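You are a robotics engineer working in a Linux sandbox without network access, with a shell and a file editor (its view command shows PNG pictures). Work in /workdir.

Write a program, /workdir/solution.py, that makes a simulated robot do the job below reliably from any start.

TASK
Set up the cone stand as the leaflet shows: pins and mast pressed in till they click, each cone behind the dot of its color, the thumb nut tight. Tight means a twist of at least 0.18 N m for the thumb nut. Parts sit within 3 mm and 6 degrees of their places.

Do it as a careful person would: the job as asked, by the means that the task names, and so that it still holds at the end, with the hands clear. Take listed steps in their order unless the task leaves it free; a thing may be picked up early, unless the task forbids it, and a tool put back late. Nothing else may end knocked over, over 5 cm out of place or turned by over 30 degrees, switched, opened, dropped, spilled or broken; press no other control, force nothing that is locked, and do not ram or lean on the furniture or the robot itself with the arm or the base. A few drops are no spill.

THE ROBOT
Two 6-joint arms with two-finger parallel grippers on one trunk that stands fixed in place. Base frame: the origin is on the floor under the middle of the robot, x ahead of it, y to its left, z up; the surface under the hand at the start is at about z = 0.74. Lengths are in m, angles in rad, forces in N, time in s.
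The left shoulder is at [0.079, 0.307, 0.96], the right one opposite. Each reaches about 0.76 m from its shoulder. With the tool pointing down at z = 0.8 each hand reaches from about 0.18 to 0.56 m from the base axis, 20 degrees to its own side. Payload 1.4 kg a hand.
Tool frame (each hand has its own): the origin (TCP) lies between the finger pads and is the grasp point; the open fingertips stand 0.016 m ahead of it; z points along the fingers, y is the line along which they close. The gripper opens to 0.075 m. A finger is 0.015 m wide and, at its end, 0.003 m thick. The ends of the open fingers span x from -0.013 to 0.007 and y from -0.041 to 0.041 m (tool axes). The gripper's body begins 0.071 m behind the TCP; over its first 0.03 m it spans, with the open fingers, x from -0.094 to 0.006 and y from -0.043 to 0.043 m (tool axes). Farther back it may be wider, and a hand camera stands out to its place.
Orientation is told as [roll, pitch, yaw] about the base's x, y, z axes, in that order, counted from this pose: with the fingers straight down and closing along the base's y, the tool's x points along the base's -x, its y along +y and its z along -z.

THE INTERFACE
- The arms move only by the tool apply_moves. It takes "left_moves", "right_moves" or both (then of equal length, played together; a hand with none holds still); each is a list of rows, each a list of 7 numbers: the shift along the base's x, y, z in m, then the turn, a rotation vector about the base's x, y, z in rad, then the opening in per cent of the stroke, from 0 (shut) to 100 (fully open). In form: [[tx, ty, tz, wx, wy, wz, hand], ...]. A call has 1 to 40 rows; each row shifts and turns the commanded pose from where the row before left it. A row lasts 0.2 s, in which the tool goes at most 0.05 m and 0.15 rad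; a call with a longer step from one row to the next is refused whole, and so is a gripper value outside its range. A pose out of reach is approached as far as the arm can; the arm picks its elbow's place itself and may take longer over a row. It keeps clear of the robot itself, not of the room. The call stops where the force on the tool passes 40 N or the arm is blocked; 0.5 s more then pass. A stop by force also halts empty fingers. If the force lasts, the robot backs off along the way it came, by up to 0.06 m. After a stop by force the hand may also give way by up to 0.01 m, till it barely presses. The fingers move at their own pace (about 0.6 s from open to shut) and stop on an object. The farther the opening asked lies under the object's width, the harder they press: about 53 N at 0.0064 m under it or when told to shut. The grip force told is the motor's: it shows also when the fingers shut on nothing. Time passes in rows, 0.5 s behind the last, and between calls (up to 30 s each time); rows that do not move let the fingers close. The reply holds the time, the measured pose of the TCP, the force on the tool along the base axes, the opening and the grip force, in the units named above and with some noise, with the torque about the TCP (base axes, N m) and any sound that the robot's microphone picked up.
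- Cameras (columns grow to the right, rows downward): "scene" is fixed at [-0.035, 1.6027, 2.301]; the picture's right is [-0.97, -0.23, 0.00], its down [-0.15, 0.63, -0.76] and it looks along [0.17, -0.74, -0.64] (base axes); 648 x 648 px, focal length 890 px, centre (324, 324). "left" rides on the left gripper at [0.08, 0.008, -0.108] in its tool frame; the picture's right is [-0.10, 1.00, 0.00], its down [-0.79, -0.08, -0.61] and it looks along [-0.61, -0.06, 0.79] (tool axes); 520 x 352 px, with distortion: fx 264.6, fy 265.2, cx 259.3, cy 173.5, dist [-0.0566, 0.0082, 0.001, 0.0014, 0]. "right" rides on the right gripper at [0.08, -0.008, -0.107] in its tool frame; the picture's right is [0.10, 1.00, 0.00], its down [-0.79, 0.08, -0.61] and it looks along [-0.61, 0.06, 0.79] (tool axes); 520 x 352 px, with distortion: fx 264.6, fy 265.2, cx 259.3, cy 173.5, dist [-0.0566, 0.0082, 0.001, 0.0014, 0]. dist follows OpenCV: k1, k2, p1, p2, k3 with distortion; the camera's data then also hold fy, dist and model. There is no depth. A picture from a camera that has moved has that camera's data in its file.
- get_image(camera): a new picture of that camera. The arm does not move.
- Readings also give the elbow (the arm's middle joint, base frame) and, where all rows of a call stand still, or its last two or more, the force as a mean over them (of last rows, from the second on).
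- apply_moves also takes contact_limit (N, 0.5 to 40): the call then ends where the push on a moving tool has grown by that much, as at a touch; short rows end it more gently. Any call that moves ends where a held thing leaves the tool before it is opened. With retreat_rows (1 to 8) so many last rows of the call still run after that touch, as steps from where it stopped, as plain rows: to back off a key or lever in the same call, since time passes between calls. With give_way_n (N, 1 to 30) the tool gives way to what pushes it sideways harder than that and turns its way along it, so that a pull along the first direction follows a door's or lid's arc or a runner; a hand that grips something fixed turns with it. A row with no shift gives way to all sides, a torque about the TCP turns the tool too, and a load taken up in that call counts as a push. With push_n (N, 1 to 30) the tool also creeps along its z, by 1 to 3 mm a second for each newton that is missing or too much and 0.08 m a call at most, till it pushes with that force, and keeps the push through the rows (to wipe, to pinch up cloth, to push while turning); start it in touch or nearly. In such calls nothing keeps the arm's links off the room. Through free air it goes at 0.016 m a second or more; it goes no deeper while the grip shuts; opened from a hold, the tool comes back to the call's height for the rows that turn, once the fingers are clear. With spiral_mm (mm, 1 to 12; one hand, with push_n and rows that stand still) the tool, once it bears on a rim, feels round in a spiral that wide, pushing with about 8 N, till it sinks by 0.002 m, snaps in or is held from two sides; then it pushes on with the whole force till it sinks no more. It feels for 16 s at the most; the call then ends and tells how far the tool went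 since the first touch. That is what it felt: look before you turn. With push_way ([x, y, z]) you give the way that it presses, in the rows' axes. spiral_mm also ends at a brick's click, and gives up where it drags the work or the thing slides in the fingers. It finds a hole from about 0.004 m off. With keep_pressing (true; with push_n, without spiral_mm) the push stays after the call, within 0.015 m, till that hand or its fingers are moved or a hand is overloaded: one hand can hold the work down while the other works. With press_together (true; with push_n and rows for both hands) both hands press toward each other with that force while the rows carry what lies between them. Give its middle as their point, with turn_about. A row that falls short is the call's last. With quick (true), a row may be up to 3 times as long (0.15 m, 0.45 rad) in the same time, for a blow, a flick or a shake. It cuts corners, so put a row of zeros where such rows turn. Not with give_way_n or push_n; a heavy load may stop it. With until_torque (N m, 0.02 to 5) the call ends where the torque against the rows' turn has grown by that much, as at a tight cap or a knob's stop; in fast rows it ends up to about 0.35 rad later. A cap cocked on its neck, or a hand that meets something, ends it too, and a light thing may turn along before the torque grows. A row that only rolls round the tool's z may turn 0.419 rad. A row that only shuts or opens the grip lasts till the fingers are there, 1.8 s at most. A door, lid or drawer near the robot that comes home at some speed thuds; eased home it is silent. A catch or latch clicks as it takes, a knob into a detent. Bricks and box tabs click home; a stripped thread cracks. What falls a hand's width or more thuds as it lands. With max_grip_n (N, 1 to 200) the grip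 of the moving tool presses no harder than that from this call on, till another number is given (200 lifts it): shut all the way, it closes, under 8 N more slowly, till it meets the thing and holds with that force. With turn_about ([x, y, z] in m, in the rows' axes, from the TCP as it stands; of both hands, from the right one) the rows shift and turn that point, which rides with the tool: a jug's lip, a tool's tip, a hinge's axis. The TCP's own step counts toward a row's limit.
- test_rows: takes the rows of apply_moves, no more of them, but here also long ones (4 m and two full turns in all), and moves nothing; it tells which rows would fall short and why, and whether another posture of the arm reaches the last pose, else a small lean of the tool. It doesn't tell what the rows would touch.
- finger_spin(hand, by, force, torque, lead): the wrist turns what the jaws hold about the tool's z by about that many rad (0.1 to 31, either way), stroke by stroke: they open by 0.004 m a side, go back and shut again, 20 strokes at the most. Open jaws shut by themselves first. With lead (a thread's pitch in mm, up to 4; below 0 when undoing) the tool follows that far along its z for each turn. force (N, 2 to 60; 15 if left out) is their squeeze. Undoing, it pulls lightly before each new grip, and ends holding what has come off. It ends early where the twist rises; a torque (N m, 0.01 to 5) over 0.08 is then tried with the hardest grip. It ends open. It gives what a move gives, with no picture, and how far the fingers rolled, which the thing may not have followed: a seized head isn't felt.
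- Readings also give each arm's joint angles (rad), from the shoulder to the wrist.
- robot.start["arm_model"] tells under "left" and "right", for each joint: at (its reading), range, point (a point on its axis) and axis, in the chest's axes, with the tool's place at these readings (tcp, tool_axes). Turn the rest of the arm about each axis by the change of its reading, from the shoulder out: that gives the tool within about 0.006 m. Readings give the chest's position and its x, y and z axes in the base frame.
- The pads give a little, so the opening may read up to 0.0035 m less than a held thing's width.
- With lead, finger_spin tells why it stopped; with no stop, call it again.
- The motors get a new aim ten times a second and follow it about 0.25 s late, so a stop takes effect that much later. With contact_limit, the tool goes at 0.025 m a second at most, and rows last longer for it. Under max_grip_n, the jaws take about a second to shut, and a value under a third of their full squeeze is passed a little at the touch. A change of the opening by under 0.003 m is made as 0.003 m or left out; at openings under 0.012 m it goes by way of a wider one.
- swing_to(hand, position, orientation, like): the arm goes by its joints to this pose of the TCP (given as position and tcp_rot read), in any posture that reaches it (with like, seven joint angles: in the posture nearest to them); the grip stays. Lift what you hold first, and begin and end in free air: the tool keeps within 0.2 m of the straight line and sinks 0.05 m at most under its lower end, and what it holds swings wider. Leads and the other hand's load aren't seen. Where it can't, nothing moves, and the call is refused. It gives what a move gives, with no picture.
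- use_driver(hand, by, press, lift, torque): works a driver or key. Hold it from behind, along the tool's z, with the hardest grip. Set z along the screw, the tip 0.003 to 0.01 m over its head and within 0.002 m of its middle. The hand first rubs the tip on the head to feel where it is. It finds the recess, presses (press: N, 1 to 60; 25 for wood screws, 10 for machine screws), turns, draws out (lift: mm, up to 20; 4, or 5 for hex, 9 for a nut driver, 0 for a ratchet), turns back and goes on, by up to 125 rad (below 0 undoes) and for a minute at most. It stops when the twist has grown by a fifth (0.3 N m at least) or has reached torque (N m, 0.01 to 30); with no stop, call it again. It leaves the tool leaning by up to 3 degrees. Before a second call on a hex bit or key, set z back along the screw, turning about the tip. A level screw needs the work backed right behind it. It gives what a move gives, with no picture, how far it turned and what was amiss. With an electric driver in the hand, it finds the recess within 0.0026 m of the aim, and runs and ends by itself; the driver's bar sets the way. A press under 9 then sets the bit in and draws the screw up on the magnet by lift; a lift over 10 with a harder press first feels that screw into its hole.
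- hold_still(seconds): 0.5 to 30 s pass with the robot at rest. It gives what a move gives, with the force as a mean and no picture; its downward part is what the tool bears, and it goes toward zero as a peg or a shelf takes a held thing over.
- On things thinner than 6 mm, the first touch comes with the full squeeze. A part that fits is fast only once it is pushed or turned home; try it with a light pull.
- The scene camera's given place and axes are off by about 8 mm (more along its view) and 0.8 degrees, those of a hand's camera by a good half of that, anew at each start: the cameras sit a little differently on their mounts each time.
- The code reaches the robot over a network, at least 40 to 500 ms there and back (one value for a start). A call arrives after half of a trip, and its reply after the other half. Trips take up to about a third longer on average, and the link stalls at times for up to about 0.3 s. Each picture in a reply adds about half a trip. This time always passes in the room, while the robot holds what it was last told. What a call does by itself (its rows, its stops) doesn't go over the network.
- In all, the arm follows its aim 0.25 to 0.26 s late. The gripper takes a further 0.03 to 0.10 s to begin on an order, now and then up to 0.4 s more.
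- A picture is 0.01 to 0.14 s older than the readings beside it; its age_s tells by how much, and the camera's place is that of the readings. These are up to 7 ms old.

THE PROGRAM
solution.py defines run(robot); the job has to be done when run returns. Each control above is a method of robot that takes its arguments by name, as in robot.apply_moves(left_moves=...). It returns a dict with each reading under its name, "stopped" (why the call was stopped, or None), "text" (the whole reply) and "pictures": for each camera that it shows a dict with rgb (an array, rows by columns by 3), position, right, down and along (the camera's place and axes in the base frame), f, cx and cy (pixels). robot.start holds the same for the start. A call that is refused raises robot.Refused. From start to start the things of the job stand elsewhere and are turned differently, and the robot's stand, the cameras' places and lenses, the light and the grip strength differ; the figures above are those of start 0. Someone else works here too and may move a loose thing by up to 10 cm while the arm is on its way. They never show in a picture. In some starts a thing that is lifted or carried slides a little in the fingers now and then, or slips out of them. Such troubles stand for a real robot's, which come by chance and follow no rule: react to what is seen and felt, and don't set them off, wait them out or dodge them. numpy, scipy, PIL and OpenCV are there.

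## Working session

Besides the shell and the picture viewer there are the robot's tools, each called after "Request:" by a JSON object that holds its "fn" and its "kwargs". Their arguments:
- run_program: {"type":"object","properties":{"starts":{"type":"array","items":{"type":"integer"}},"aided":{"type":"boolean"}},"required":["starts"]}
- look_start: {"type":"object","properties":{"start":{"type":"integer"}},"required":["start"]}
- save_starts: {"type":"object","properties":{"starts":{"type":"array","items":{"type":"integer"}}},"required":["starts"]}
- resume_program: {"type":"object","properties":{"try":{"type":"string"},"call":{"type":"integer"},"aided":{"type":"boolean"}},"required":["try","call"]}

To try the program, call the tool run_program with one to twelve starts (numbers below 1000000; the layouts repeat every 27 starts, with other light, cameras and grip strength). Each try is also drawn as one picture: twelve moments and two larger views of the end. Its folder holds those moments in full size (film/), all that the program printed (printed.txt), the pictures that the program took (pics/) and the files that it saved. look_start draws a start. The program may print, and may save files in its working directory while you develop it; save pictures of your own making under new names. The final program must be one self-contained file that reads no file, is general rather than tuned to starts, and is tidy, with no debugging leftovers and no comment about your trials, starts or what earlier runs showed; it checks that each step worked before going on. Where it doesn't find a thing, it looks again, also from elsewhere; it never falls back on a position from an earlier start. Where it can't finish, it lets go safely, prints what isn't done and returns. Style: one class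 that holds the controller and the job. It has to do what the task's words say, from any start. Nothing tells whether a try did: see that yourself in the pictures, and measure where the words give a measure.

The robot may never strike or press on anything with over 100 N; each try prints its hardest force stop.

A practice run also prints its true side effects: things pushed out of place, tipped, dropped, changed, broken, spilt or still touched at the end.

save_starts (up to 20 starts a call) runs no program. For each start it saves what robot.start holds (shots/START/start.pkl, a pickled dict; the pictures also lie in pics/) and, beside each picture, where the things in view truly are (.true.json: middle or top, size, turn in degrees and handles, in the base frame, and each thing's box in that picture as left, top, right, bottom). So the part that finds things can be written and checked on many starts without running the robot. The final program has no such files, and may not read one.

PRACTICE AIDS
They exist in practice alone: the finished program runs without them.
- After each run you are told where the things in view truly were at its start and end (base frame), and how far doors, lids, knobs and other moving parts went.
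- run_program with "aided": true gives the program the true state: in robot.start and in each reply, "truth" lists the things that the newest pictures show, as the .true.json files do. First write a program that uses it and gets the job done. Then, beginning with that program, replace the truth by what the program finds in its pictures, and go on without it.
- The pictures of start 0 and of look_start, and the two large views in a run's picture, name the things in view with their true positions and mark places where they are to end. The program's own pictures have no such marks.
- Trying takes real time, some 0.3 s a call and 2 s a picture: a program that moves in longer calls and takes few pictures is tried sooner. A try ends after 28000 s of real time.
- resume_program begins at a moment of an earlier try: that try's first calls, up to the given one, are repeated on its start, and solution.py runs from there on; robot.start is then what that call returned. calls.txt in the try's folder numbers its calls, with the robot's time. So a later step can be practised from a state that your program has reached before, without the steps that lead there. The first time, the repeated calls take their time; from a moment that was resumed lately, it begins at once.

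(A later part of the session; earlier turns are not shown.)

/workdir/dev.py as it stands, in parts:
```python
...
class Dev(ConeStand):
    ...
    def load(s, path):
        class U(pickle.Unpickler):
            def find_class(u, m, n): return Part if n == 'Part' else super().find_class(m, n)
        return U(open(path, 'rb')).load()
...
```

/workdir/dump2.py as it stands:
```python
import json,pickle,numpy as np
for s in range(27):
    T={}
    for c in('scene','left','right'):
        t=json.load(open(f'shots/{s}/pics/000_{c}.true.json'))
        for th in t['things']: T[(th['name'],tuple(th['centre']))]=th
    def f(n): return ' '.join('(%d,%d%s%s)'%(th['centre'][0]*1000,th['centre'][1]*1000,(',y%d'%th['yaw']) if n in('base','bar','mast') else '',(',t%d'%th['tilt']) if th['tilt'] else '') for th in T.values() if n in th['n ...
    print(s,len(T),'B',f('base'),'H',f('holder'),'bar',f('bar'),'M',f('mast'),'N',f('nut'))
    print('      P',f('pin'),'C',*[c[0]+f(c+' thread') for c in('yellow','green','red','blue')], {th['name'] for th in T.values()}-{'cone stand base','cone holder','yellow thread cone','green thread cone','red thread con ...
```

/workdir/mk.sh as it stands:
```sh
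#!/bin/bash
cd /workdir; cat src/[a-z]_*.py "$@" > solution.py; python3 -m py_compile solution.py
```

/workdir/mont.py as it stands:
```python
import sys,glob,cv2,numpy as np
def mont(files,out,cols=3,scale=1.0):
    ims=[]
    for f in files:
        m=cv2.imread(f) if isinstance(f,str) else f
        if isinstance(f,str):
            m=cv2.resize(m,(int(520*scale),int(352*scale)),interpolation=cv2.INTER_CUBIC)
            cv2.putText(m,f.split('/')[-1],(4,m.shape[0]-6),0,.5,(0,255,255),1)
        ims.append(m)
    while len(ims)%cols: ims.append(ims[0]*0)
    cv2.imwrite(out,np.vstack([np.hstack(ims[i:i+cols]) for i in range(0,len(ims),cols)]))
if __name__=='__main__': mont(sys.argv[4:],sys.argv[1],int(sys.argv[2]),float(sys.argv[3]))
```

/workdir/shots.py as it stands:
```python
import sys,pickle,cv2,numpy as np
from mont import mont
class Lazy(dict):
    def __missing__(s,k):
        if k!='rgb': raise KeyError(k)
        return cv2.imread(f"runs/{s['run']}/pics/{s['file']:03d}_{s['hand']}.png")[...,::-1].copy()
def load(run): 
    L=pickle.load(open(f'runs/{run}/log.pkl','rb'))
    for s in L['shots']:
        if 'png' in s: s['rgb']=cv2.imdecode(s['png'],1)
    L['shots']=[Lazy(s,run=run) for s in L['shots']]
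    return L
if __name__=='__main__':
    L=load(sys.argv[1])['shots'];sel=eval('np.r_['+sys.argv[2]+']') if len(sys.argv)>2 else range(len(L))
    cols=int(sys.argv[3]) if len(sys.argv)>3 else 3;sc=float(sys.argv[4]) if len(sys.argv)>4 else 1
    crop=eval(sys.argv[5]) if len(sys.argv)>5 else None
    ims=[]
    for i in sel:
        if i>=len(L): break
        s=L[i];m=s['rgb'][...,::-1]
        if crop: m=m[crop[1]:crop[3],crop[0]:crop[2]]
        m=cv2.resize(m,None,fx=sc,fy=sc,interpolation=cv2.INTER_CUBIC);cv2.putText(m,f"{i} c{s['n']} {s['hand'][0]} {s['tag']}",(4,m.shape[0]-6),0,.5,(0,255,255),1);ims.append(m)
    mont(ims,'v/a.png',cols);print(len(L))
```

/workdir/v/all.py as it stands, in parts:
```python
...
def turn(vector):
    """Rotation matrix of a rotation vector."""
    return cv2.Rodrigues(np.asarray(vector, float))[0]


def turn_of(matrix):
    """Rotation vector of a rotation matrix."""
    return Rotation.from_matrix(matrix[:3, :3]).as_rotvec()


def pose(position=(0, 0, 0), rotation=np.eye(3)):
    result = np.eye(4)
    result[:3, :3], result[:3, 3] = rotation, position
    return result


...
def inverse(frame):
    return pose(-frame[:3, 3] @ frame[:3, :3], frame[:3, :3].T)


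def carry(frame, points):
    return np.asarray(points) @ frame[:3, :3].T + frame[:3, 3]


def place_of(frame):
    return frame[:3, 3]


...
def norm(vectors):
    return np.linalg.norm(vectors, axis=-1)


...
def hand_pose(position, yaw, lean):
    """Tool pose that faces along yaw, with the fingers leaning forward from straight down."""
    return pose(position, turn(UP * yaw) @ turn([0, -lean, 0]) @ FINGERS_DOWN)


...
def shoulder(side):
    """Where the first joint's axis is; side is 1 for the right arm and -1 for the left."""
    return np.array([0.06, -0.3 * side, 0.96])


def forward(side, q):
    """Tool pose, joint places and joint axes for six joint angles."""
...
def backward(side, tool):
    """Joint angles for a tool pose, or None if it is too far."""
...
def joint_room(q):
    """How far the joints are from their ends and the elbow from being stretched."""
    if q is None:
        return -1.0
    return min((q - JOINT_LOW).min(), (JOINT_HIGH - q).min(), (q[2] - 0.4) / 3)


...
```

```bash
cd /workdir; cat > a3.py <<'E'
import sys; sys.argv=['x']
from off import *
np.set_printoptions(precision=1, suppress=True, linewidth=200)
rec = pickle.load(open(f'runs/021_start2/rec.pkl','rb'))
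for side in (-1,1):
    R0=[r for r in rec if r[0]==side]; qm=np.mean([r[2] for r in R0],0); print(qm)
    for v in (6,7,4):
        for r in R0:
            if r[1]==v:
                G=forward(side,r[2])[0]; 
                print(v,(r[2]-qm)*1000,(r[3]-r[2])*1000,'q',(r[3]-qm)*1000,'pose',(place_of(r[5])-place_of(G))*1000, turn_of(r[5]@inverse(G))*1000)
E
python3 a3.py
```

```text
[ 0.5  0.3  1.6  0.8  1.5 -0.1]
6 [ 5.6 -3.7 -0.1  3.8  2.3  5. ] [  9.  -10.4  -3.7   3.4  10.3   3.3] q [ 14.5 -14.2  -3.8   7.1  12.7   8.3] pose [-0.8 -1.2  4.7] [  3.3 -12.8   0.7]
6 [-0.1 -0.6 -4.4  5.1 -0.1 -0.1] [  8.7 -15.6   0.6   4.1  12.7   8.5] q [  8.5 -16.2  -3.8   9.1  12.7   8.3] pose [-1.6 -1.1  5.8] [  1.4 -13.9   5.3]
6 [ -2.    8.5 -12.9   4.5  -0.9  -1.8] [ 3.6 -8.7 -1.9  2.7  5.5  5.2] q [  1.5  -0.2 -14.8   7.1   4.7   3.3] pose [-0.6 -0.6  3.9] [-2.7 -8.7  2.3]
6 [-3.7  2.6 -1.2 -1.4 -1.6 -3.4] [  5.2 -11.8   2.4  -1.5  11.2   4.7] q [ 1.5 -9.2  1.2 -2.9  9.7  1.3] pose [-0.6 -0.7  4.2] [  2.2 -14.4   4.7]
6 [ 7.1 -3.9 11.2 -7.5  3.   6.4] [  3.4 -12.3  -3.1   0.6   4.7   6.9] q [ 10.5 -16.2   8.2  -6.9   7.7  13.3] pose [-0.1 -1.   5.4] [ -5.1 -10.7   5.9]
6 [  2.2  10.9 -19.6   8.7   0.9   2. ] [  6.3 -15.1   4.8  -4.5  11.7   6.3] q [  8.5  -4.2 -14.8   4.1  12.7   8.3] pose [-1.2 -1.   4.8] [ -1.  -15.9   3.9]
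6 [-1.1  6.1 -0.6 -5.5 -0.5 -1. ] [  8.7 -17.3   5.8  -4.4  13.1  11.4] q [  7.5 -11.2   5.2  -9.9  12.7  10.3] pose [-1.2 -1.1  5.3] [ -1.  -15.9   8.9]
6 [-1.9 -7.3 16.5 -9.2 -0.8 -1.8] [ 10.5 -11.9   5.6  -4.6  17.5  14.1] q [  8.5 -19.2  22.2 -13.9  16.7  12.3] pose [-1.3 -1.5  3.7] [  2.2 -14.4   9.7]
7 [ 2.  -5.3 -3.5  8.8  0.9  1.8] [  6.5 -12.8  -0.3   3.4   8.8   8.5] q [  8.5 -18.2  -3.8  12.1   9.7  10.3] pose [-1.6 -1.3  5.3] [  1.1 -11.2   4.4]
7 [ -1.3 -11.5  11.8  -0.3  -0.6  -1.2] [  8.8 -14.7  -3.6   2.5  17.2   7.5] q [  7.5 -26.2   8.2   2.1  16.7   6.3] pose [-0.6 -1.4  7.2] [  1.6 -20.1   6. ]
7 [  1.6 -12.6   7.8   4.8   0.7   1.4] [  6.9 -12.6  -2.6   2.3   9.    6.9] q [  8.5 -25.2   5.2   7.1   9.7   8.3] pose [-1.  -1.4  5.7] [ -1.4 -13.2   3. ]
7 [ -4.5   5.  -13.5   8.5  -1.9  -4.1] [  6.1 -12.2  -2.3   3.6  13.6   9.5] q [  1.5  -7.2 -15.8  12.1  11.7   5.3] pose [-0.9 -0.7  5.6] [  1.4 -13.9   5.3]
7 [ 4.  -1.8  1.4  0.3  1.7  3.6] [  8.5 -12.4  -0.2   1.8  13.    8.7] q [ 12.5 -14.2   1.2   2.1  14.7  12.3] pose [-1.1 -1.3  4.8] [  2.2 -14.4   5.7]
7 [ 4.  -4.5 13.3 -8.9  1.7  3.6] [  8.5 -13.6  -0.1   2.   15.   11.7] q [ 12.5 -18.2  13.2  -6.9  16.7  15.3] pose [-1.  -1.3  5.1] [  0.7 -13.4   6.8]
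7 [  3.2  14.2 -13.9  -0.4   1.3   2.9] [ 7.4 -7.4  5.1 -2.5 13.3  9.5] q [10.5  6.8 -8.8 -2.9 14.7 12.3] pose [-1.1 -0.6  2.1] [ 3.5 -9.3  6.8]
7 [ -2.6 -14.3  19.1  -4.7  -1.1  -2.4] [ 10.2 -15.9   8.1  -5.1  19.8  12.7] q [  7.5 -30.2  27.2  -9.9  18.7  10.3] pose [-1.2 -0.9  3.5] [  3.3 -17.6  11. ]
4 [-2.4 -6.6 14.4 -7.7 -1.  -2.1] [ 0.9  1.4  0.8  2.9 -0.3  0.5] q [-1.5 -5.2 15.2 -4.9 -1.3 -1.7] pose [-0.7  0.5 -0.9] [3.  4.4 0. ]
4 [  1.7 -11.4   7.7   3.7   0.7   1.6] [-1.2  0.2  4.5 -1.5 -0.1 -2.2] q [  0.5 -11.2  12.2   2.1   0.7  -0.7] pose [-0.3  1.  -1.5] [ 1.9  2.7 -1. ]
4 [ 0.5 -8.2  4.5  3.6  0.2  0.5] [ 1.   3.   3.7  0.5  2.4 -2.1] q [ 1.5 -5.2  8.2  4.1  2.7 -1.7] pose [-0.9  0.4 -2.3] [ 4.5  3.4 -1.2]
4 [ 7.2 -7.  12.1 -5.3  3.   6.5] [ 5.4  6.8  3.1 -1.6  2.6 -0.2] q [12.5 -0.2 15.2 -6.9  5.7  6.3] pose [-1.1 -1.1 -2.9] [ 5.1  4.2 -3.2]
4 [-5.1 -3.  -0.6  3.7 -2.1 -4.6] [ 1.6  4.8  8.8 -5.6  2.8  0.9] q [-3.5  1.8  8.2 -1.9  0.7 -3.7] pose [-0.7  0.2 -3.4] [ 4.5  3.4 -0.2]
4 [-2.4  5.7  1.5 -7.1 -1.  -2.2] [ 0.9  4.2  8.7 -6.8  1.7  0.5] q [ -1.5   9.8  10.2 -13.9   0.7  -1.7] pose [-0.7  0.8 -4.1] [5.1 4.2 1.8]
4 [  1.   -1.5  14.4 -12.9   0.4   0.9] [  0.6   4.3  16.8 -15.    5.2   2.4] q [  1.5   2.8  31.2 -27.9   5.7   3.3] pose [-0.5  0.9 -5.7] [4.7 2.  2.3]
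4 [-2.9 -6.2  6.6 -0.3 -1.2 -2.6] [  4.4   2.   15.6 -11.5   5.9   3.9] q [  1.5  -4.2  22.2 -11.9   4.7   1.3] pose [-1.9 -0.3 -5. ] [7.1 4.  1.7]
[0.4 0.1 2.  0.3 1.6 0.1]
6 [  2.8  10.6 -18.1   7.6   1.8   2.2] [  7.7 -11.1  -3.8  10.7  14.7   9.2] q [ 10.6  -0.5 -21.9  18.3  16.6  11.4] pose [-1.2  0.6  4.3] [-2.2 -5.8 -8.2]
6 [-4.4 10.  -1.  -9.2 -2.8 -3.4] [  6.  -13.4   0.1   6.4  12.4   6.7] q [ 1.6 -3.5 -0.9 -2.7  9.6  3.4] pose [-1.3  0.2  4.8] [ -2.5 -10.   -6.5]
6 [ 3.   7.7 -1.9 -5.6  1.9  2.3] [  3.6 -15.1   1.1   6.9   9.6   1. ] q [ 6.6 -7.5 -0.9  1.3 11.6  3.4] pose [-1.5 -0.1  4.9] [ -3.9 -10.5  -3.8]
6 [  0.5   9.9 -15.    5.2   0.3   0.4] [  5.1 -13.3  -1.8   6.1   9.2   5.9] q [  5.6  -3.5 -16.9  11.3   9.6   6.4] pose [-0.8  0.6  5.5] [  0.3 -11.3  -5.6]
6 [-1.2 -8.1  8.  -0.  -0.8 -0.9] [  7.8 -11.4   0.1   3.3  12.3   7.3] q [  6.6 -19.5   8.1   3.3  11.6   6.4] pose [-0.8  1.7  4.3] [ -0.4 -11.5  -5.2]
6 [-1.8  0.6 -6.5  5.8 -1.1 -1.3] [  7.4 -17.1   7.7  -1.6  10.7   5.7] q [  5.6 -16.5   1.1   4.3   9.6   4.4] pose [-1.7  0.8  4. ] [ -0.7 -10.6  -3.2]
6 [-1.5  7.9 -4.9 -3.1 -1.  -1.2] [  8.1 -13.4   1.1   2.3  15.5   7.5] q [ 6.6 -5.5 -3.9 -0.7 14.6  6.4] pose [-1.   0.9  4.6] [ -2.2 -11.   -7.5]
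6 [-3.4  2.7 -4.9  2.  -2.2 -2.6] [  9.  -12.2   4.   -4.8  11.7   4. ] q [ 5.6 -9.5 -0.9 -2.7  9.6  1.4] pose [-0.5  1.3  4. ] [ -1.6 -12.9  -2.5]
7 [ 5.8 14.3 -6.1 -7.9  3.7  4.5] [  6.8 -14.7  -3.7   9.2  12.8   5.9] q [12.6 -0.5 -9.9  1.3 16.6 10.4] pose [-0.9  0.7  6. ] [ -2.2 -11.   -4.5]
7 [-8.1  6.2  1.6 -8.2 -5.2 -6.3] [  6.7 -15.7   1.5   5.4  14.8   3.6] q [-1.4 -9.5  3.1 -2.7  9.6 -2.6] pose [-1.   0.1  5.2] [ -5.4 -11.   -5.1]
7 [ -3.  -16.4   5.8  10.5  -1.9  -2.3] [  6.6 -15.    4.3   0.8  13.5   6.6] q [  3.6 -31.5  10.1  11.3  11.6   4.4] pose [-1.2  0.2  4.7] [ -1.6 -12.9  -6.5]
7 [ -3.4 -10.2  17.6  -7.5  -2.2  -2.6] [  7.  -14.2   0.5  -0.2  14.8   4. ] q [  3.6 -24.5  18.1  -7.7  12.6   1.4] pose [-0.2  0.7  4.9] [ -3.8 -13.6  -4.5]
7 [ 0.5  0.2 -2.6  2.5  0.3  0.4] [ 10.1 -17.6   3.8   0.8  16.2   7.9] q [ 10.6 -17.5   1.1   3.3  16.6   8.4] pose [-1.6  1.4  5.6] [ -2.4 -15.3  -5.8]
7 [ 0.6 -7.4  6.   1.4  0.4  0.4] [  8.  -16.1   5.1  -4.1  12.2   5.9] q [  8.6 -23.5  11.1  -2.7  12.6   6.4] pose [-1.3  1.5  4.4] [ -1.  -14.8  -4.5]
7 [ 9.6 -3.7 -8.8 12.9  6.2  7.4] [  8.  -13.8   7.9  -8.6  12.4   4. ] q [ 17.6 -17.5  -0.9   4.3  18.6  11.4] pose [-0.7  1.5  3.5] [ -0.4 -16.7  -2.5]
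7 [ 0.8 -5.8  4.5  1.4  0.5  0.6] [  9.8 -13.6   5.7  -5.1  14.    3.7] q [ 10.6 -19.5  10.1  -3.7  14.6   4.4] pose [-0.6  2.1  4.6] [ -1.8 -17.2  -1.8]
4 [-1.3 -9.5 17.2 -7.8 -0.8 -1. ] [-0.1  0.   2.9  4.1 -1.6 -1.6] q [-1.4 -9.5 20.1 -3.7 -2.4 -2.6] pose [-1.5 -0.5 -1.1] [-2.1  6.8  1. ]
4 [-6.  -3.  12.6 -9.8 -3.9 -4.6] [ 0.6 -2.4  5.5 -0.9 -2.6 -1. ] q [ -5.4  -5.5  18.1 -10.7  -6.4  -5.6] pose [-1.5  0.2 -1. ] [-0.9  3.   4. ]
4 [ 2.   7.2  1.9 -9.1  1.3  1.6] [-2.4 -0.7  8.2 -5.7 -3.8 -4.2] q [ -0.4   6.5  10.1 -14.7  -2.4  -2.6] pose [-0.9 -0.6 -1.8] [0.8 2.5 5.3]
4 [  2.1 -10.2   8.8   1.5   1.3   1.6] [ 1.5 -4.2 13.3 -9.2 -0.8 -0.2] q [  3.6 -14.5  22.1  -7.7   0.6   1.4] pose [-1.9 -0.1 -1.7] [-0.   0.1  2. ]
4 [-6.6 -0.1 -9.   8.8 -4.2 -5.1] [ 1.2 -2.4 10.1 -4.5 -4.2 -0.6] q [-5.4 -2.5  1.1  4.3 -8.4 -5.6] pose [-2.4  0.5 -2.5] [-0.1  5.4  4.3]
4 [  5.8   8.9 -15.9   7.3   3.7   4.5] [ 2.8 -2.3 13.  -8.  -1.2 -3.1] q [ 8.6  6.5 -2.9 -0.7  2.6  1.4] pose [-2.2  0.1 -2.8] [-3.9  2.1  4.4]
4 [ 3.4  1.7 -0.5 -1.1  2.2  2.6] [ 2.2 -2.1 13.6 -9.7  0.4 -1.3] q [  5.6  -0.5  13.1 -10.7   2.6   1.4] pose [-2.1 -0.4 -3.1] [-2.8  1.4  2.1]
4 [ 5.5 11.1 -3.1 -7.8  3.5  4.2] [  7.1   0.4  13.2 -15.9   6.   -0.8] q [ 12.6  11.5  10.1 -23.7   9.6   3.4] pose [-1.4  1.1 -3.4] [-4.6 -3.4  2.5]
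```

```bash
cd /workdir; cat > x3.py <<'E'
def run(robot):
    s = Dev(robot); rec = []; rng = np.random.default_rng(int(robot.start['left_position'][0] * 1e4))
    L, R = s.hands
    def rand(hand, p):
        a = p - shoulder(hand.side)
        return hand_pose(p, math.atan2(a[1], a[0]) + rng.uniform(-1.3, 1.3), rng.uniform(0, 1.1))
    def ok(hand, T): return joint_room(backward(hand.side, T)) > 0.05
    def rows(start, path):
        out = []
        for T in path:
            out.append([*(place_of(T) - place_of(start)).tolist(), *turn_of(T @ inverse(start)).tolist(), 100.0]); start = T
        return out
    while len(rec) < 260:
        A, B = (L, R) if len(rec) % 2 else (R, L)
        p = np.array([rng.uniform(.33, .52), rng.uniform(-.15, .15), rng.uniform(.8, 1.0)])
        TA = rand(A, p); TB = rand(B, p + rng.uniform(-1, 1, 3) * (.15, .08, .1) + (0, 0, .04))
        if not (ok(A, TA) and ok(B, TB)) or TB[2, 3] < .8: continue
        qB = backward(B.side, TB)
        path = [forward(B.side, qB - np.r_[d, 0, 0, 0, 0, 0])[0] for d in np.linspace(0.7, 0, 36)]
        k = {A.name + '_moves': rows(A.read, [A.read] + [TA] * 36), B.name + '_moves': rows(B.read, path[:1] + path)}
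        try: r = robot.test_rows(**k)
        except robot.Refused as e: print('refused', e); rec.append(None); continue
        rec.append((A.side, TA, path, r['text']))
        if len(rec) < 4: print(r['text'], list(r))
    pickle.dump(rec, open('rec.pkl', 'wb'))
E
./mk.sh dev.py x3.py
```

```text
(no output)
```

Request:
{"fn": "run_program", "kwargs": {"starts": [2]}}

```text
start 2: the program ran to its end; ended at 50 s after 260 calls; force stops 0; side effects: none; picture: runs/022_start2/film.png
truly, at the start (base frame, m): cone stand base middle [0.432, 0.064, 0.762], turned -84.0 degrees; cone holder middle [0.332, 0.592, 0.755], turned 135.0 degrees; yellow thread cone middle [0.521, -0.329, 0.791], turned -73.0 degrees; cone holder middle [0.467, 0.538, 0.76], turned -71.0 degrees; green thread cone middle [0.411, -0.17, 0.791], turned -90.0 degrees; cone holder middle [0.286, 0.162, 0.755], turned -144.0 degrees; red thread cone middle [0.401, -0.305, 0.791], turned -90.0 degrees; cone holder middle [0.375, 0.323, 0.763], turned -14.0 degrees; blue thread cone middle [0.489, -0.147, 0.791], turned -118.0 degrees; thread guide bar middle [0.275, -0.132, 0.755], turned -81.0 degrees; spool pin middle [0.436, 0.475, 0.793], turned -90.0 degrees; spool pin middle [0.436, 0.415, 0.793], turned -90.0 degrees; spool pin middle [0.436, 0.355, 0.793], turned -90.0 degrees; spool pin middle [0.436, 0.295, 0.793], turned -90.0 degrees; square mast middle [0.516, 0.415, 0.843], turned -90.0 degrees; thumb nut middle [0.511, 0.315, 0.755], turned -90.0 degrees
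truly, at the end (base frame, m): cone stand base middle [0.432, 0.064, 0.762], turned -84.0 degrees; cone holder middle [0.332, 0.592, 0.755], turned 135.0 degrees; yellow thread cone middle [0.521, -0.329, 0.791], turned -73.0 degrees; cone holder middle [0.467, 0.538, 0.76], turned -71.0 degrees; green thread cone middle [0.411, -0.17, 0.791], turned -90.0 degrees; cone holder middle [0.286, 0.162, 0.755], turned -144.0 degrees; red thread cone middle [0.401, -0.305, 0.791], turned -90.0 degrees; cone holder middle [0.375, 0.323, 0.763], turned -14.0 degrees; blue thread cone middle [0.489, -0.147, 0.791], turned -118.0 degrees; thread guide bar middle [0.275, -0.132, 0.755], turned -81.0 degrees; spool pin middle [0.436, 0.475, 0.793], turned -90.0 degrees; spool pin middle [0.436, 0.415, 0.793], turned -90.0 degrees; spool pin middle [0.436, 0.355, 0.793], turned -90.0 degrees; spool pin middle [0.436, 0.295, 0.793], turned -90.0 degrees; square mast middle [0.516, 0.415, 0.843], turned -90.0 degrees; thumb nut middle [0.511, 0.315, 0.755], turned -90.0 degrees
left hand would fall short: row 27, 28, 29, 30, 31, 32, 33, 34, 35, 36, 37 (row 27: the arm would meet the other arm; short by 0.005 m and 0.017 rad; another posture of the arm reaches the last pose) ['stopped', 'text', 'left hand would fall short', 'pictures']
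right hand would fall short: row 35, 36, 37 (row 35: the arm would meet the other arm; short by 0.008 m and 0.017 rad; another posture of the arm reaches the last pose) ['stopped', 'text', 'right hand would fall short', 'pictures']
left hand would fall short: row 37 (row 37: the arm would meet the other arm; short by 0.009 m and 0.017 rad; no clear posture reaches the last pose from here) ['stopped', 'text', 'left hand would fall short', 'pictures']
```

```bash
cd /workdir; cat > a4.py <<'E'
import sys; sys.argv=['x']
from off import *
import re
from scipy.optimize import least_squares
np.set_printoptions(precision=1, suppress=True, linewidth=200)
rec = [r for r in pickle.load(open(f'runs/022_start2/rec.pkl','rb')) if r]
B=[];F=[]
for side,TA,path,text in rec:
    m=re.findall(r'row (\d+): the arm would meet the other',text)
    qA=backward(side,TA)
    if not m:
        F.append((side,qA,backward(-side,path[-1]))); continue
    k=int(m[0])
    if len(m)>1 or k<4: continue
    B.append((side,qA,(backward(-side,path[k-2])+backward(-side,path[k-3]))/2))
print(len(B),len(F))
def pts(side,q,p):
    T,pl,ax=forward(side,q)
    segs=[(pl[2],pl[3],p[0]),(pl[3],pl[4],p[1]),(carry(T,(p[5],0,p[6])),carry(T,(p[7],0,p[8])),p[2]),(carry(T,(p[9],0,p[10])),carry(T,(p[11],0,p[12])),p[3]),(carry(T,(p[13],0,p[14])),carry(T,(p[15],0,p[16])),p[4])]
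    return np.vstack([np.c_[np.linspace(a,b,9),np.full(9,r)] for a,b,r in segs])
def dist(side,qA,qB,p,arg=False):
    a,b=pts(side,qA,p),pts(-side,qB,p)
    D=norm(a[:,None,:3]-b[None,:,:3])-a[:,None,3]-b[None,:,3]
    return np.unravel_index(D.argmin(),D.shape) if arg else D.min()
p0=np.array([.06,.06,.06,.03,.03,-.044,-.166,-.044,-.08,0,-.06,0,0,.02,-.11,.08,-.11])
def res(p): return np.r_[[dist(*b,p) for b in B],[min(0,dist(*f,p)) for f in F],(p-p0)*.05]*1000
r=least_squares(res,p0,loss='soft_l1',f_scale=4,x_scale=.01)
print(r.x*1000); e=res(r.x)[:len(B)]; print(e.std(),np.percentile(e,[0,2,10,50,90,98,100])); print(np.sort(res(r.x)[len(B):-17])[:5])
import collections
print(collections.Counter(tuple(sorted(int(i)//9 for i in dist(*b,r.x,True))) for b in B))
E
python3 a4.py
```

```text
169 86
[  51.4   65.8   55.3   11.6    1.5  -43.2 -174.7  -24.   -98.    -4.5  -63.6  -38.2   29.1   20.  -112.    52.   -89.5]
18.256860253984254 [-60.5 -33.5 -13.5   0.5  27.2  53.5  67.9]
[-18.1 -13.1  -9.6  -8.8  -7.1]
Counter({(1, 1): 70, (1, 2): 45, (2, 3): 24, (2, 2): 21, (3, 3): 4, (2, 4): 2, (1, 3): 2, (1, 4): 1})
```

```bash
cd /workdir; cat > a5.py <<'E'
exec(open('a4.py').read().split('def pts')[0])
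def frames(side,q):
    first = turn((0, 0, side * q[0])); upper = first @ turn((0, q[1], 0)); fore = upper @ turn((0, q[2] - math.pi / 2, 0)); wrist = fore @ turn((0, q[3], 0))
    T,pl,ax=forward(side,q)
    return np.array([pose(pl[2],fore),pose(pl[3],wrist),T])
S=B+F; nb=len(B)
FA=np.array([frames(s,a) for s,a,b in S]); FB=np.array([frames(-s,b) for s,a,b in S])
# capsules: frame, x0,z0,x1,z1,r
def run_fit(caps,seed):
    rng=np.random.default_rng(seed)
    fr=[c[0] for c in caps]; p0=np.array([c[1:] for c in caps],float).ravel()*1e-3
    t=np.linspace(0,1,6)[:,None]
    def D(p):
        p=p.reshape(-1,5); out=[]
        for Fs in (FA,FB):
            P=[]
            for f,(x0,z0,x1,z1,r) in zip(fr,p):
                loc=np.array([x0,0,z0,1])*(1-t)+np.array([x1,0,z1,1])*t
                P.append(np.einsum('nij,kj->nki',Fs[:,f,:3],loc))
            out.append(np.concatenate(P,1))
        R=np.repeat(p[:,4],6)
        return norm(out[0][:,:,None]-out[1][:,None])-R[:,None]-R[None]
    def res(p):
        d=D(p).min((1,2)); return np.r_[d[:nb],np.minimum(0,d[nb:]),(p-p0)*.03]*1000
    r=least_squares(res,p0+rng.normal(0,.008,len(p0)),loss='soft_l1',f_scale=5,x_scale=.01,max_nfev=40)
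    e=res(r.x)[:nb]; print(round(r.cost),e.std().round(1),np.percentile(e,[0,2,10,50,90,98,100])); 
    d=D(r.x)[:nb]; import collections
    print(collections.Counter(tuple(sorted(int(i)//6 for i in np.unravel_index(x.argmin(),x.shape))) for x in d))
    print(r.x.reshape(-1,5)*1000)
for seed in range(3):
    run_fit([(0,0,0,245,60,50),(1,0,0,74,0,55),(2,-44,-166,-44,-80,60),(2,-44,-60,0,0,35),(2,0,-110,80,-110,25)],seed)
E
timeout 500 python3 a5.py
```

```text
169 86
7112 16.1 [-49.  -34.7 -11.    0.   21.7  44.6  55.4]
Counter({(1, 2): 62, (1, 1): 30, (2, 3): 25, (2, 2): 24, (0, 1): 19, (2, 4): 3, (3, 3): 2, (3, 4): 2, (1, 4): 1, (1, 3): 1})
[[   4.8   -7.   232.4   50.7   65.7]
 [  66.8   32.    65.1    3.3   51.6]
 [ -56.4 -192.9  -32.6  -97.1   51.5]
 [  29.2 -118.9  -43.2   33.1   12.8]
 [   3.1 -106.5   32.4 -110.1   12.3]]
7525 16.4 [-50.5 -38.2 -11.4   0.2  22.9  41.7  51.4]
Counter({(1, 2): 72, (1, 1): 33, (2, 2): 28, (2, 3): 16, (0, 1): 15, (1, 3): 2, (3, 3): 1, (2, 4): 1, (0, 2): 1})
[[   2.6    2.2  239.8   47.7   59.1]
 [   8.6  -24.6   78.4   40.9   46.2]
 [ -43.7 -180.8  -40.5  -87.1   46.6]
 [ -25.4  -88.2  -16.8   17.7   17. ]
 [  -7.4  -98.3   74.4  -79.   -11.8]]
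8181 18.2 [-64.5 -29.7 -14.3   1.5  27.6  53.4  70.8]
Counter({(2, 2): 122, (2, 3): 28, (0, 2): 12, (2, 4): 3, (3, 3): 3, (0, 0): 1})
[[  -1.    13.4  231.    44.3   69.6]
 [   9.    -2.6   80.1    2.2   50.6]
 [ -59.8 -193.6  -33.8 -120.    60.7]
 [ -28.5  -76.5  -42.6   12.3   12. ]
 [   6.7 -111.6   63.1  -90.8   -2.2]]
```

```bash
cd /workdir; cat > a6.py <<'E'
exec(open('a4.py').read().split('def pts')[0])
def key(side,q):
    T,pl,ax=forward(side,q); return np.array([pl[2],pl[3],pl[4],carry(T,(-.044,0,-.07)),carry(T,(-.044,0,0)),T[:3,3],carry(T,(0.08,0,-.108))])
def seg(a,b): return np.linspace(a,b,15)
rows=[]
for s,a,b in B:
    A,Bk=key(s,a),key(-s,b)
    def d(i,j,k,l): return norm(seg(A[i],A[j])[:,None]-seg(Bk[k],Bk[l])).min()*1000
    rows.append([min(d(0,1,0,1),d(0,1,1,2),d(1,2,0,1),d(1,2,1,2)),min(d(1,2,2,3),d(0,1,2,3)),min(d(2,3,1,2),d(2,3,0,1)),d(2,3,2,3),d(2,5,2,5),d(3,5,3,5),norm(A[5]-Bk[5])*1000,norm(A[2]-Bk[2])*1000, np.degrees(a[5]),np.degrees(b[5])])
rows=np.array(rows); print(np.percentile(rows,[0,3,10,30,50],axis=0))
m=rows[:,:4].min(1); o=np.argsort(m); print(rows[o[:15]]); print(rows[o[-25:]])
E
python3 a6.py
```

```text
169 86
[[ 94.9  94.3  85.7  24.5  14.5  14.2  18.5 115.8 -87.  -84.9]
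 [116.3 104.9  93.3  54.5  32.6  31.   47.  118.4 -69.5 -77.8]
 [125.1 114.8 105.8  74.6  64.6  55.2  69.5 127.8 -61.3 -51.5]
 [132.4 124.3 121.5  98.3  91.2  83.  104.1 135.  -20.1 -16.2]
 [140.8 132.3 132.  111.5 110.3 104.9 129.  143.3   3.2  10.8]]
[[130.4 113.3  92.   24.5  14.5  14.2  22.5 130.4 -25.6 -51. ]
 [137.6 110.   96.9  27.2  19.6  23.5  31.2 137.6 -22.7 -41.6]
 [144.8 124.7 108.6  32.6  14.6  14.6  18.5 148.4  20.1 -78. ]
 [140.9  94.3 131.3  41.8  30.8  24.   39.3 140.9 -37.6 -50.9]
 [131.2 116.6  95.2  42.4  41.6  42.4  46.6 131.2 -69.1 -79.8]
 [135.  127.3 115.2  54.2  71.2  53.7  71.2 135.  -54.  -51.5]
 [157.6 146.8 100.2  61.8  45.1  43.7  58.3 159.8 -19.7 -78. ]
 [129.  118.3 121.2  62.4  69.6  60.7  69.6 129.    9.3 -51.5]
 [126.2 128.7  92.1  62.4  82.7  55.6  91.6 128.7 -26.7 -66. ]
 [118.4 118.2 103.   67.1  53.4  49.8  56.7 118.4  10.6   5.4]
 [147.8 149.6 125.   68.5  68.4  62.5  69.2 159.1  21.8 -82.3]
 [133.9 104.8 133.4  68.7  54.6  58.   62.3 133.9  20.6   0.1]
 [124.5 108.7 124.2  71.5  82.2  69.7  84.6 124.5  24.  -40.3]
 [128.9 113.2 127.9  72.5  89.6  66.7  92.4 128.9 -28.7 -15.8]
 [135.5 135.5  93.3  73.4  34.   38.1  41.2 135.5  12.2  18.3]]
[[140.7 142.1 135.6 135.6 141.2 176.5 194.2 142.1 -44.9  71. ]
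 [171.3 149.8 170.4 136.  149.8 134.1 162.4 171.9 -32.9 -21.4]
 [154.4 154.4 149.2 136.6 107.5 106.4 107.5 154.4 -39.9  59.5]
 [172.1 150.4 166.6 136.7 125.6 116.9 155.9 172.1 -23.6  14.3]
 [232.8 137.5 232.8 137.5  88.7 104.1 163.8 232.8  29.3 -65.2]
 [138.9 139.5 138.1 138.1 139.5 156.6 187.2 139.5   3.2  17.4]
 [140.9 143.3 139.1 139.1 142.4 183.5 196.3 143.3  53.1  76.9]
 [179.4 151.4 182.1 140.  121.1  99.3 140.4 182.1 -27.7  -6. ]
 [140.8 140.8 152.8 147.3 143.  145.8 180.7 152.8 -10.9  77.9]
 [223.9 155.5 223.6 140.9 112.9  94.2 139.6 224.2  31.3 -46.3]
 [197.8 154.2 197.8 140.9 118.6  97.8 136.2 197.8   2.3   5.3]
 [146.9 153.6 143.9 141.4 145.  137.6 179.4 153.6   8.6 -63.6]
 [178.7 149.2 178.6 141.5 122.6 104.9 156.7 178.7   1.4   1.7]
 [210.6 144.3 211.7 143.  135.3 136.  157.9 211.7  58.2 -64.8]
 [145.3 158.5 145.3 147.3 150.9 182.6 190.8 158.5  68.   24.9]
 [194.  155.3 197.3 148.  115.5  95.  145.3 197.3  -1.2  18.1]
 [148.2 157.5 148.2 152.5 153.9 187.  197.8 157.5  69.8  14.3]
 [166.3 153.3 172.1 149.6 150.9 138.9 183.9 172.1 -46.5  13.6]
 [184.4 159.8 189.6 152.8 121.5 100.7 153.8 189.6  -0.2  29.1]
 [200.  156.7 203.6 156.7 163.9 174.7 191.7 203.6  65.6 -31. ]
 [230.5 166.  228.5 158.3 138.5 118.  168.8 230.5 -19.8 -35.4]
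 [215.2 162.1 218.8 161.7 153.5 146.  188.6 218.8 -69.2 -15. ]
 [207.9 162.3 208.4 162.3 161.2 174.8 206.9 208.4  48.4 -16. ]
 [211.7 173.5 211.7 166.3 149.6 149.3 155.3 211.7  76.5 -26.2]
 [185.5 173.2 222.7 178.9 143.5 173.9 225.2 222.7  76.3  30.3]]
```

```bash
cd /workdir; cat off.py shots.py t4.py; ls runs/020_start2/film runs/021_start5/film; python3 dump2.py | cut -c1-250
```

```text
import pickle,json,glob,sys,time,__main__
open('/workdir/v/all.py','w').write(''.join(open(f).read() for f in sorted(glob.glob('/workdir/src/[a-z]_*.py'))));exec(compile(open('/workdir/v/all.py').read(),'/workdir/v/all.py','exec'))
from shots import load
from mont import mont
np.set_printoptions(precision=1, suppress=True, linewidth=170)
def show(f): return f'{place_of(f)*1000} yaw {heading(f)/DEG:.1f} tilt {tilt_of(f)/DEG:.1f}'
def stand(run):
    class R: start=pickle.load(open(f'shots/{int(run.split("start")[1])%27}/start.pkl','rb'))
    return ConeStand(R)
def toshot(s,r,keep=False):
    h=s.hands[r['hand']=='right']
    if not keep: s.state=r['state'].copy(); h.mount=r['mount']
    h.q=r['q'];h.opening=r['opening']
    sh=make_shot(dict(rgb=r['rgb'],f=r['f'][0],fy=r['f'][1],cx=r['c'][0],cy=r['c'][1],dist=r['lens']),np.eye(4));sh.hand=h;sh.q=r['q'];sh.opening=r['opening'];o=s.other(h);oq=r.get('oq');oq=s.joints(o,r['other']) if oq is None else oq;o.q=oq;o.opening=r.get('oo',.075);sh.other=(o,oq,o.opening);s.mark_gripper(sh);sh.rec=r
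    return sh
def draw(sh,items,sc=2,crop=None,hidden=None):
    m=cv2.resize(sh.rgb[...,::-1].copy(),None,fx=sc,fy=sc,interpolation=cv2.INTER_CUBIC)
    for frame,outline,col in items:
        _,px,_,_=trace(sh,frame,outline)
        for p,v in zip(px,in_view(sh,px,hidden)):
            if v: cv2.circle(m,tuple(np.int32((p+.5)*sc-.5+.5)),1,col,-1) if sc>2.5 else m.__setitem__((int((p[1]+.5)*sc),int((p[0]+.5)*sc)),col)
    if crop is not None:
        u,v,r=crop;M=np.float32([[1,0,-(u-r)*sc],[0,1,-(v-r)*sc]]).round();m=cv2.warpAffine(m,M,(int(2*r*sc),int(2*r*sc)))
    return m
KINDS = {'spool pin': 'pin', 'square mast': 'mast', 'cone holder': 'holder', 'thread guide bar': 'bar', 'thumb nut': 'nut'}
def tparts(truth):
    out=[]
    for t in truth or ():
        kind='cone' if t['name'].endswith('thread cone') else KINDS.get(t['name'])
        if kind:
            p=Part(kind,t['name'].split()[0] if kind=='cone' else None);p.frame=shift(*t['centre'])@spin((t['yaw']+90)*DEG)@shift(z=-t['size'][2]/2);p.tilt=t['tilt'];out.append(p)
    return out
def residuals(sh,frame,outline,hidden=None,reach=3):
    pts,px,n,sd=trace(sh,frame,outline);o,c=find_edges(sh,px,n,sd,reach);v=in_view(sh,px,hidden)&(c>.08)
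    d=carry(inverse(sh.camera),pts)[:,2]
    return carry(inverse(frame),pts)[v]*1000,(o*d/265*1000)[v],(n)[v]
import os
def survey_runs(): return [r for r in sorted(os.listdir('runs')) if r[:3] in('017','018','019') and os.path.getsize(f'runs/{r}/log.pkl')>3e6]
def load_survey(run,tags=('first','high','survey')):
    s=stand(run);L=load(run)['shots'];last=[r for r in L if r['tag']=='low'][0]
    s.state=last['state'].copy();s.colours=['yellow','green','red','blue'];s.put(s.base,shift(*s.state[30:32],TABLE)@spin(s.state[32]))
    for r in L: s.hands[r['hand']=='right'].mount=r['mount']
    shots=[toshot(s,r,True) for r in L if r['tag'] in tags]
    for h in s.hands: h.cream=np.median([np.median(sample(sh.smooth,px)[in_view(sh,px)],0) for sh in shots if sh.hand is h for px in[project(sh,carry(s.base.frame,PLAIN))] if in_view(sh,px).sum()>8],0)
    T={}
    for r in L:
        for t in r['truth']: T[t['name'],tuple(np.round(t['centre'][:2],2))]=t
    b=[t for t in T.values() if 'stand base' in t['name']][0]
    G=s.base.frame@inverse(shift(*b['centre'][:2],TABLE)@spin((b['yaw']+90)*DEG))
    P=tparts(T.values())
    for p in P: p.frame=G@p.frame
    return s,shots,P
def true_things(k):
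    T={}
    for c in('scene','left','right'):
        for th in json.load(open(f'shots/{k}/pics/000_{c}.true.json'))['things']: T[(th['name'],tuple(th['centre']))]=th
    return list(T.values())
def true_stand(k):
    s=stand(f'start{k}');T=true_things(k);P=tparts(T);s.colours=['yellow','green','red','blue'];s.ceiling=TRAY
    b=[t for t in T if 'stand base' in t['name']][0];s.put(s.base,shift(*b['centre'][:2],TABLE)@spin((b['yaw']+90)*DEG))
    pins=sorted([place_of(p.frame) for p in P if p.kind=='pin'],key=lambda p:p[1]);d=pins[-1]-pins[0]
    s.put(s.rack,shift(*np.mean(pins,0)[:2],TRAY)@spin(math.atan2(-d[0],d[1])))
    for p in s.lost():
        c=[q for q in P if q.kind==p.kind and q.colour==p.colour]
        if c: P.remove(c[0]);f=c[0].frame;s.put(p,f@spin(wrap(heading(f),math.pi)-heading(f)))
        else: s.parts.remove(p)
    for h in s.hands: h.q=s.joints(h,hand_pose((0.24,-0.45*h.side,1.03),-0.6*h.side,20*DEG));h.aim=h.read=s.tool(h)
    return s
def load_sv(k):
    s=stand(f'start{k}');s.__dict__.update(pickle.load(open(f'v/sv_start{k}.pkl','rb')));s.ceiling=TRAY
    for h in s.hands: h.q=s.joints(h,hand_pose((0.24,-0.45*h.side,1.03),-0.6*h.side,20*DEG));h.aim=h.read=s.tool(h)
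    return s
def topmap(s,sc=1):
    m=np.zeros(s.bare.shape+(3,),np.uint8);m[s.bare]=(90,140,170);m[s.tray]=(150,120,100)
    pts=np.c_[CELLS.reshape(-1,2)]
    for b in s.blocks():
        x,y,yaw,hx,hy,r,lo,hi=b;d=pts-(x,y)
        ins=np.hypot(np.maximum(abs(d@(math.cos(yaw),math.sin(yaw)))-hx,0),np.maximum(abs(d@(-math.sin(yaw),math.cos(yaw)))-hy,0))<=r
        ins=ins.reshape(m.shape[:2]);m[ins]=m[ins]*.4+np.array((255,255,255) if hi<.77 and hy>.14 else (0,0,200))*.6
    return cv2.resize(m[::-1,::-1],None,fx=sc,fy=sc,interpolation=cv2.INTER_NEAREST)
__main__.Part=Part
import types
sys.modules['partmod']=types.ModuleType('partmod');sys.modules['partmod'].Part=Part
def from_cp(path):
    s=stand(path.split('/')[1]);s.__dict__.update(pickle.load(open(path,'rb')));return s
def at_shot(s,r):
    s.state=r['state'].copy()
    for h,m in zip(s.hands,r['mounts']): h.mount=m;h.load=None
    for p,d in zip(s.parts,r['parts']):
        p.frame,p.seat,p.grip,p.done=d['frame'],d['seat'],d['grip'],d['done'];p.parent=None if d['parent'] is None else s.parts[d['parent']]
        p.hand=d['hand'] and s.hands[d['hand']=='right']
        if p.hand: p.hand.load=p
    sh=toshot(s,r);sh.hand.cream=r['cream'];return sh
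import sys,pickle,cv2,numpy as np
from mont import mont
class Lazy(dict):
    def __missing__(s,k):
        if k!='rgb': raise KeyError(k)
        return cv2.imread(f"runs/{s['run']}/pics/{s['file']:03d}_{s['hand']}.png")[...,::-1].copy()
def load(run): 
    L=pickle.load(open(f'runs/{run}/log.pkl','rb'))
    for s in L['shots']:
        if 'png' in s: s['rgb']=cv2.imdecode(s['png'],1)
    L['shots']=[Lazy(s,run=run) for s in L['shots']]
    return L
if __name__=='__main__':
    L=load(sys.argv[1])['shots'];sel=eval('np.r_['+sys.argv[2]+']') if len(sys.argv)>2 else range(len(L))
    cols=int(sys.argv[3]) if len(sys.argv)>3 else 3;sc=float(sys.argv[4]) if len(sys.argv)>4 else 1
    crop=eval(sys.argv[5]) if len(sys.argv)>5 else None
    ims=[]
    for i in sel:
        if i>=len(L): break
        s=L[i];m=s['rgb'][...,::-1]
        if crop: m=m[crop[1]:crop[3],crop[0]:crop[2]]
        m=cv2.resize(m,None,fx=sc,fy=sc,interpolation=cv2.INTER_CUBIC);cv2.putText(m,f"{i} c{s['n']} {s['hand'][0]} {s['tag']}",(4,m.shape[0]-6),0,.5,(0,255,255),1);ims.append(m)
    mont(ims,'v/a.png',cols);print(len(L))
from off import *
def seq(s):
    out=[]
    def do(kind):
        o=[]
        while s.places(kind):
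            parts=[p for p in s.parts if p.kind==kind and not p.done]
            if not parts: break
            places=s.places(kind)[:len(parts)] if kind!='cone' else s.places(kind)
            plan=s.next_plan(parts,places);p=plan.part
            tag=lambda plan:f'{plan.hand.name[0]}{plan.way.lean/DEG:.0f}'+('r'*(plan.way.roll!=0))+f':{plan.ease*10:.0f}'
            if plan.ease<.2 and hasattr(s,'spare') and p not in moved:
                moved.append(p)
                try: sp=s.spare_plan(p,[q for q in places if q.colour==p.colour]);s.put(p,sp.place.seat);o.append('>'+tag(sp));continue
                except RuntimeError: pass
            o.append(tag(plan) if plan.ease>0 else 'XX')
            p.parent,p.seat,p.done=plan.place.parent,plan.place.seat,True;s.put(p,place_frame(plan.place))
        out.append(kind[0].upper()+' '+' '.join(o))
    moved=[]
    if hasattr(s,'spare'):
        def take(plan): out.append(f'clear {plan.part.kind} {plan.hand.name[0]}{plan.way.lean/DEG:.0f}:{plan.ease*10:.0f}')
        def deliver(part,place): s.put(part,place.seat);out.append(str((place_of(place.seat)*1000).round()))
        def grasp(plan): out.append(f'pull {plan.part.kind} {plan.hand.name[0]}{plan.way.lean/DEG:.0f}:{plan.ease*10:.0f}');raise StopIteration
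        def pull(goal):
            try: ConeStand.pull_base(s,goal)
            except StopIteration: pass
            s.put(s.base,goal);out.append(f'{goal[0,3]:.3f}')
        s.take,s.deliver,s.grasp,s.pull_base=take,deliver,grasp,pull
        try: s.bring_base_near()
        except RuntimeError as e: out.append(str(e))
    for k in ORDER: do(k)
    return ' '.join(out)
if __name__=='__main__':
  for k in eval(sys.argv[1]):
    if os.path.exists(f'v/sv_start{k}.pkl'): s=load_sv(k);s.spare=True
    else: s=true_stand(k)
    t=time.time();x=s.base.frame[0,3]
    print(k,f'{x:.3f},{s.base.frame[1,3]:.2f}',seq(s),f'{time.time()-t:.0f}s',flush=True)
runs/020_start2/film:
00_0s.png
01_8s.png
02_13s.png
03_13s.png
04_18s.png
05_24s.png
06_29s.png
07_35s.png
08_40s.png
09_40s.png
10_45s.png
11_46s.png

runs/021_start5/film:
00_0s.png
01_27s.png
02_49s.png
03_78s.png
04_106s.png
05_135s.png
06_164s.png
07_208s.png
08_263s.png
09_332s.png
10_399s.png
11_470s.png
0 16 B (456,-80,y-90) H (365,287) (308,-70) (366,202) (272,222,t18) bar (304,-442,y95) M (509,270,y-86) N (511,170)
      P (426,324) (430,264) (434,204) (438,145) C y(487,-445) g(391,-284) r(401,-452) b(483,-317) 
1 16 B (493,-142,y-87) H (348,267) (628,99,t11) (447,268) (358,37,t14) bar (370,-453,y-89) M (577,205,y-92) N (568,105)
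      P (499,268) (497,208) (494,148) (492,88) C y(570,-498) g(464,-377) r(455,-512) b(546,-377) 
2 16 B (432,64,y-84) H (332,592) (467,538,t12) (286,162) (375,323) bar (275,-132,y-81,t14) M (516,415,y-90) N (511,315)
      P (436,475) (436,415) (436,355) (436,295) C y(521,-329) g(411,-170) r(401,-305) b(489,-147) 
3 16 B (406,-80,y-90) H (299,412,t11) (378,391,t15) (260,312) (242,-29) bar (328,-249,y-180,t24) M (480,261,y-99) N (474,145)
      P (410,333) (401,273) (392,214) (383,155) C y(440,-485) g(372,-339) r(350,-456) b(461,-333) 
4 16 B (404,60,y-88) H (225,417,t17) (263,11) (210,331,t10) (289,602) bar (293,-321,y98) M (466,415,y-90) N (461,315)
      P (386,475) (386,415) (386,355) (386,295) C y(485,-320) g(394,-166) r(385,-312) b(476,-186) 
5 16 B (417,-26,y-93) H (285,280) (277,204) (218,396,t13) (630,249) bar (238,-242,y-91) M (466,315,y-90) N (451,202)
      P (386,375) (386,315) (386,255) (386,195) C y(436,-424) g(350,-277) r(336,-411) b(462,-247) 
6 16 B (406,20,y-90) H (229,504) (266,53) (253,271) (533,358) bar (213,-387,y101,t32) M (466,365,y-90) N (461,265)
      P (386,425) (386,365) (386,305) (386,245) C y(457,-376) g(361,-222) r(350,-357) b(473,-264) 
7 16 B (456,-130,y-90) H (325,361) (481,420) (303,-203) (293,61) bar (309,-442,y83) M (516,215,y-90) N (501,124)
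      P (436,275) (436,215) (436,155) (436,95) C y(482,-488) g(421,-363) r(400,-497) b(514,-339) 
8 16 B (453,20,y-96) H (239,456) (345,546) (595,255) (329,344) bar (327,-308,y110) M (516,365,y-90) N (511,265)
      P (436,425) (436,365) (436,305) (436,245) C y(550,-351) g(443,-219) r(440,-355) b(534,-183) 
9 16 B (436,-27,y-96) H (313,497) (286,293) (287,88) (686,305) bar (323,-437,y87) M (516,315,y-90) N (524,213)
      P (436,375) (436,315) (436,255) (436,195) C y(529,-417) g(414,-251) r(419,-404) b(513,-284) 
10 16 B (414,6,y-89) H (236,521) (230,77) (281,219) (358,541) bar (234,-98,y106,t3) M (483,358,y-89) N (480,258)
      P (402,416) (403,356) (404,296) (405,236) C y(454,-371) g(348,-215) r(354,-359) b(479,-205) 
11 16 B (385,-30,y-91) H (349,479) (208,267,t10) (242,-5) (324,321) bar (266,-345,y-90) M (466,315,y-90) N (470,224)
      P (386,375) (386,315) (386,255) (386,195) C y(464,-429) g(355,-286) r(351,-405) b(456,-295) 
12 16 B (496,20,y-86) H (518,553) (353,477,t11) (350,81) (592,429) bar (306,-376,y-91) M (576,357,y-89) N (572,257)
      P (495,416) (496,356) (496,296) (497,236) C y(561,-362) g(469,-218) r(461,-353) b(575,-222) 
13 16 B (551,-37,y-90) H (527,444,t12) (360,337,t10) (667,273,t10) (418,-113) bar (359,-323,y89) M (616,305,y-101) N (592,208)
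      P (548,379) (537,320) (526,261) (515,202) C y(601,-415) g(511,-270) r(501,-405) b(608,-275) 
14 16 B (557,-89,y-87) H (435,278) (411,58) (491,462) (392,-111) bar (379,-337,y-76,t9) M (616,265,y-90) N (595,170)
      P (536,325) (536,265) (536,205) (536,145) C y(622,-458) g(526,-326) r(520,-461) b(620,-301) 
15 16 B (567,-76,y-88) H (507,468) (463,241) (743,249) (471,125) bar (433,-500,y78) M (616,265,y-90) N (594,164)
      P (536,325) (536,265) (536,205) (536,145) C y(620,-428) g(545,-318) r(527,-452) b(638,-281) 
16 16 B (430,13,y-90) H (563,183,t11) (358,519) (234,82) (620,406) bar (261,-172,y-90) M (516,365,y-90) N (511,265)
      P (436,425) (436,365) (436,305) (436,245) C y(514,-371) g(435,-220) r(415,-354) b(524,-267) 
17 16 B (488,-86,y-93) H (348,31) (306,195) (416,256) (541,389,t11) bar (339,-229,y82,t3) M (584,266,y-91) N (577,166)
      P (505,327) (504,267) (502,207) (501,147) C y(533,-433) g(442,-298) r(439,-454) b(537,-320) 
18 16 B (500,27,y-90) H (407,518) (348,277) (359,-45) (575,507) bar (388,-213,y-90) M (560,362,y-90) N (555,262)
      P (480,422) (480,362) (480,302) (480,242) C y(558,-357) g(470,-211) r(458,-345) b(550,-252) 
19 16 B (570,-73,y-93) H (452,162) (702,40) (370,-6) (382,-165) bar (378,-454,y-90) M (616,265,y-90) N (611,165)
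      P (536,325) (536,265) (536,205) (536,145) C y(559,-440) g(472,-281) r(477,-463) b(563,-308) 
20 16 B (560,-27,y-90) H (358,296,t10) (430,487) (461,180) (380,9) bar (449,-394,y86) M (616,315,y-90) N (602,195)
      P (536,375) (536,315) (536,255) (536,195) C y(615,-420) g(525,-232) r(516,-403) b(626,-270) 
21 16 B (502,76,y-85) H (340,176) (601,607) (367,-23) (598,507) bar (416,-237,y-179) M (566,415,y-90) N (561,315)
      P (486,475) (486,415) (486,355) (486,295) C y(557,-328) g(474,-179) r(458,-313) b(575,-147) 
22 16 B (392,-76,y-89) H (210,184,t10) (321,310) (333,142) (259,37) bar (222,-339,y-92) M (466,265,y-90) N (461,165)
      P (386,325) (386,265) (386,205) (386,145) C y(487,-449) g(378,-302) r(387,-452) b(477,-329) 
23 16 B (515,15,y-96) H (364,489,t11) (593,417) (409,279) bar (348,-270,y-68) M (566,365,y-90) N (561,265)
      P (486,425) (486,365) (486,305) (486,245) C y(580,-333) g(471,-217) r(465,-352) b(556,-221) {'cone stand thread parts board'}
24 16 B (404,-32,y-95) H (506,459) (259,28) (293,208) (233,-139) bar (286,-346,y-94) M (466,315,y-90) N (469,228)
      P (386,375) (386,315) (386,255) (386,195) C y(465,-429) g(386,-278) r(366,-412) b(479,-309) 
25 16 B (470,-85,y-90) H (367,352) (662,247) (351,31) (331,-170) bar (316,-409,y-83) M (506,273,y-91) N (484,159)
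      P (427,335) (426,275) (424,215) (423,155) C y(507,-458) g(401,-324) r(407,-459) b(499,-338) 
26 16 B (416,-29,y-86) H (244,188) (223,291,t14) (276,-98) (266,-9) bar (215,-273,y-84,t15) M (466,330,y-87) N (467,229)
      P (383,385) (386,325) (390,265) (393,205) C y(438,-412) g(340,-258) r(339,-400) b(447,-243) 
```

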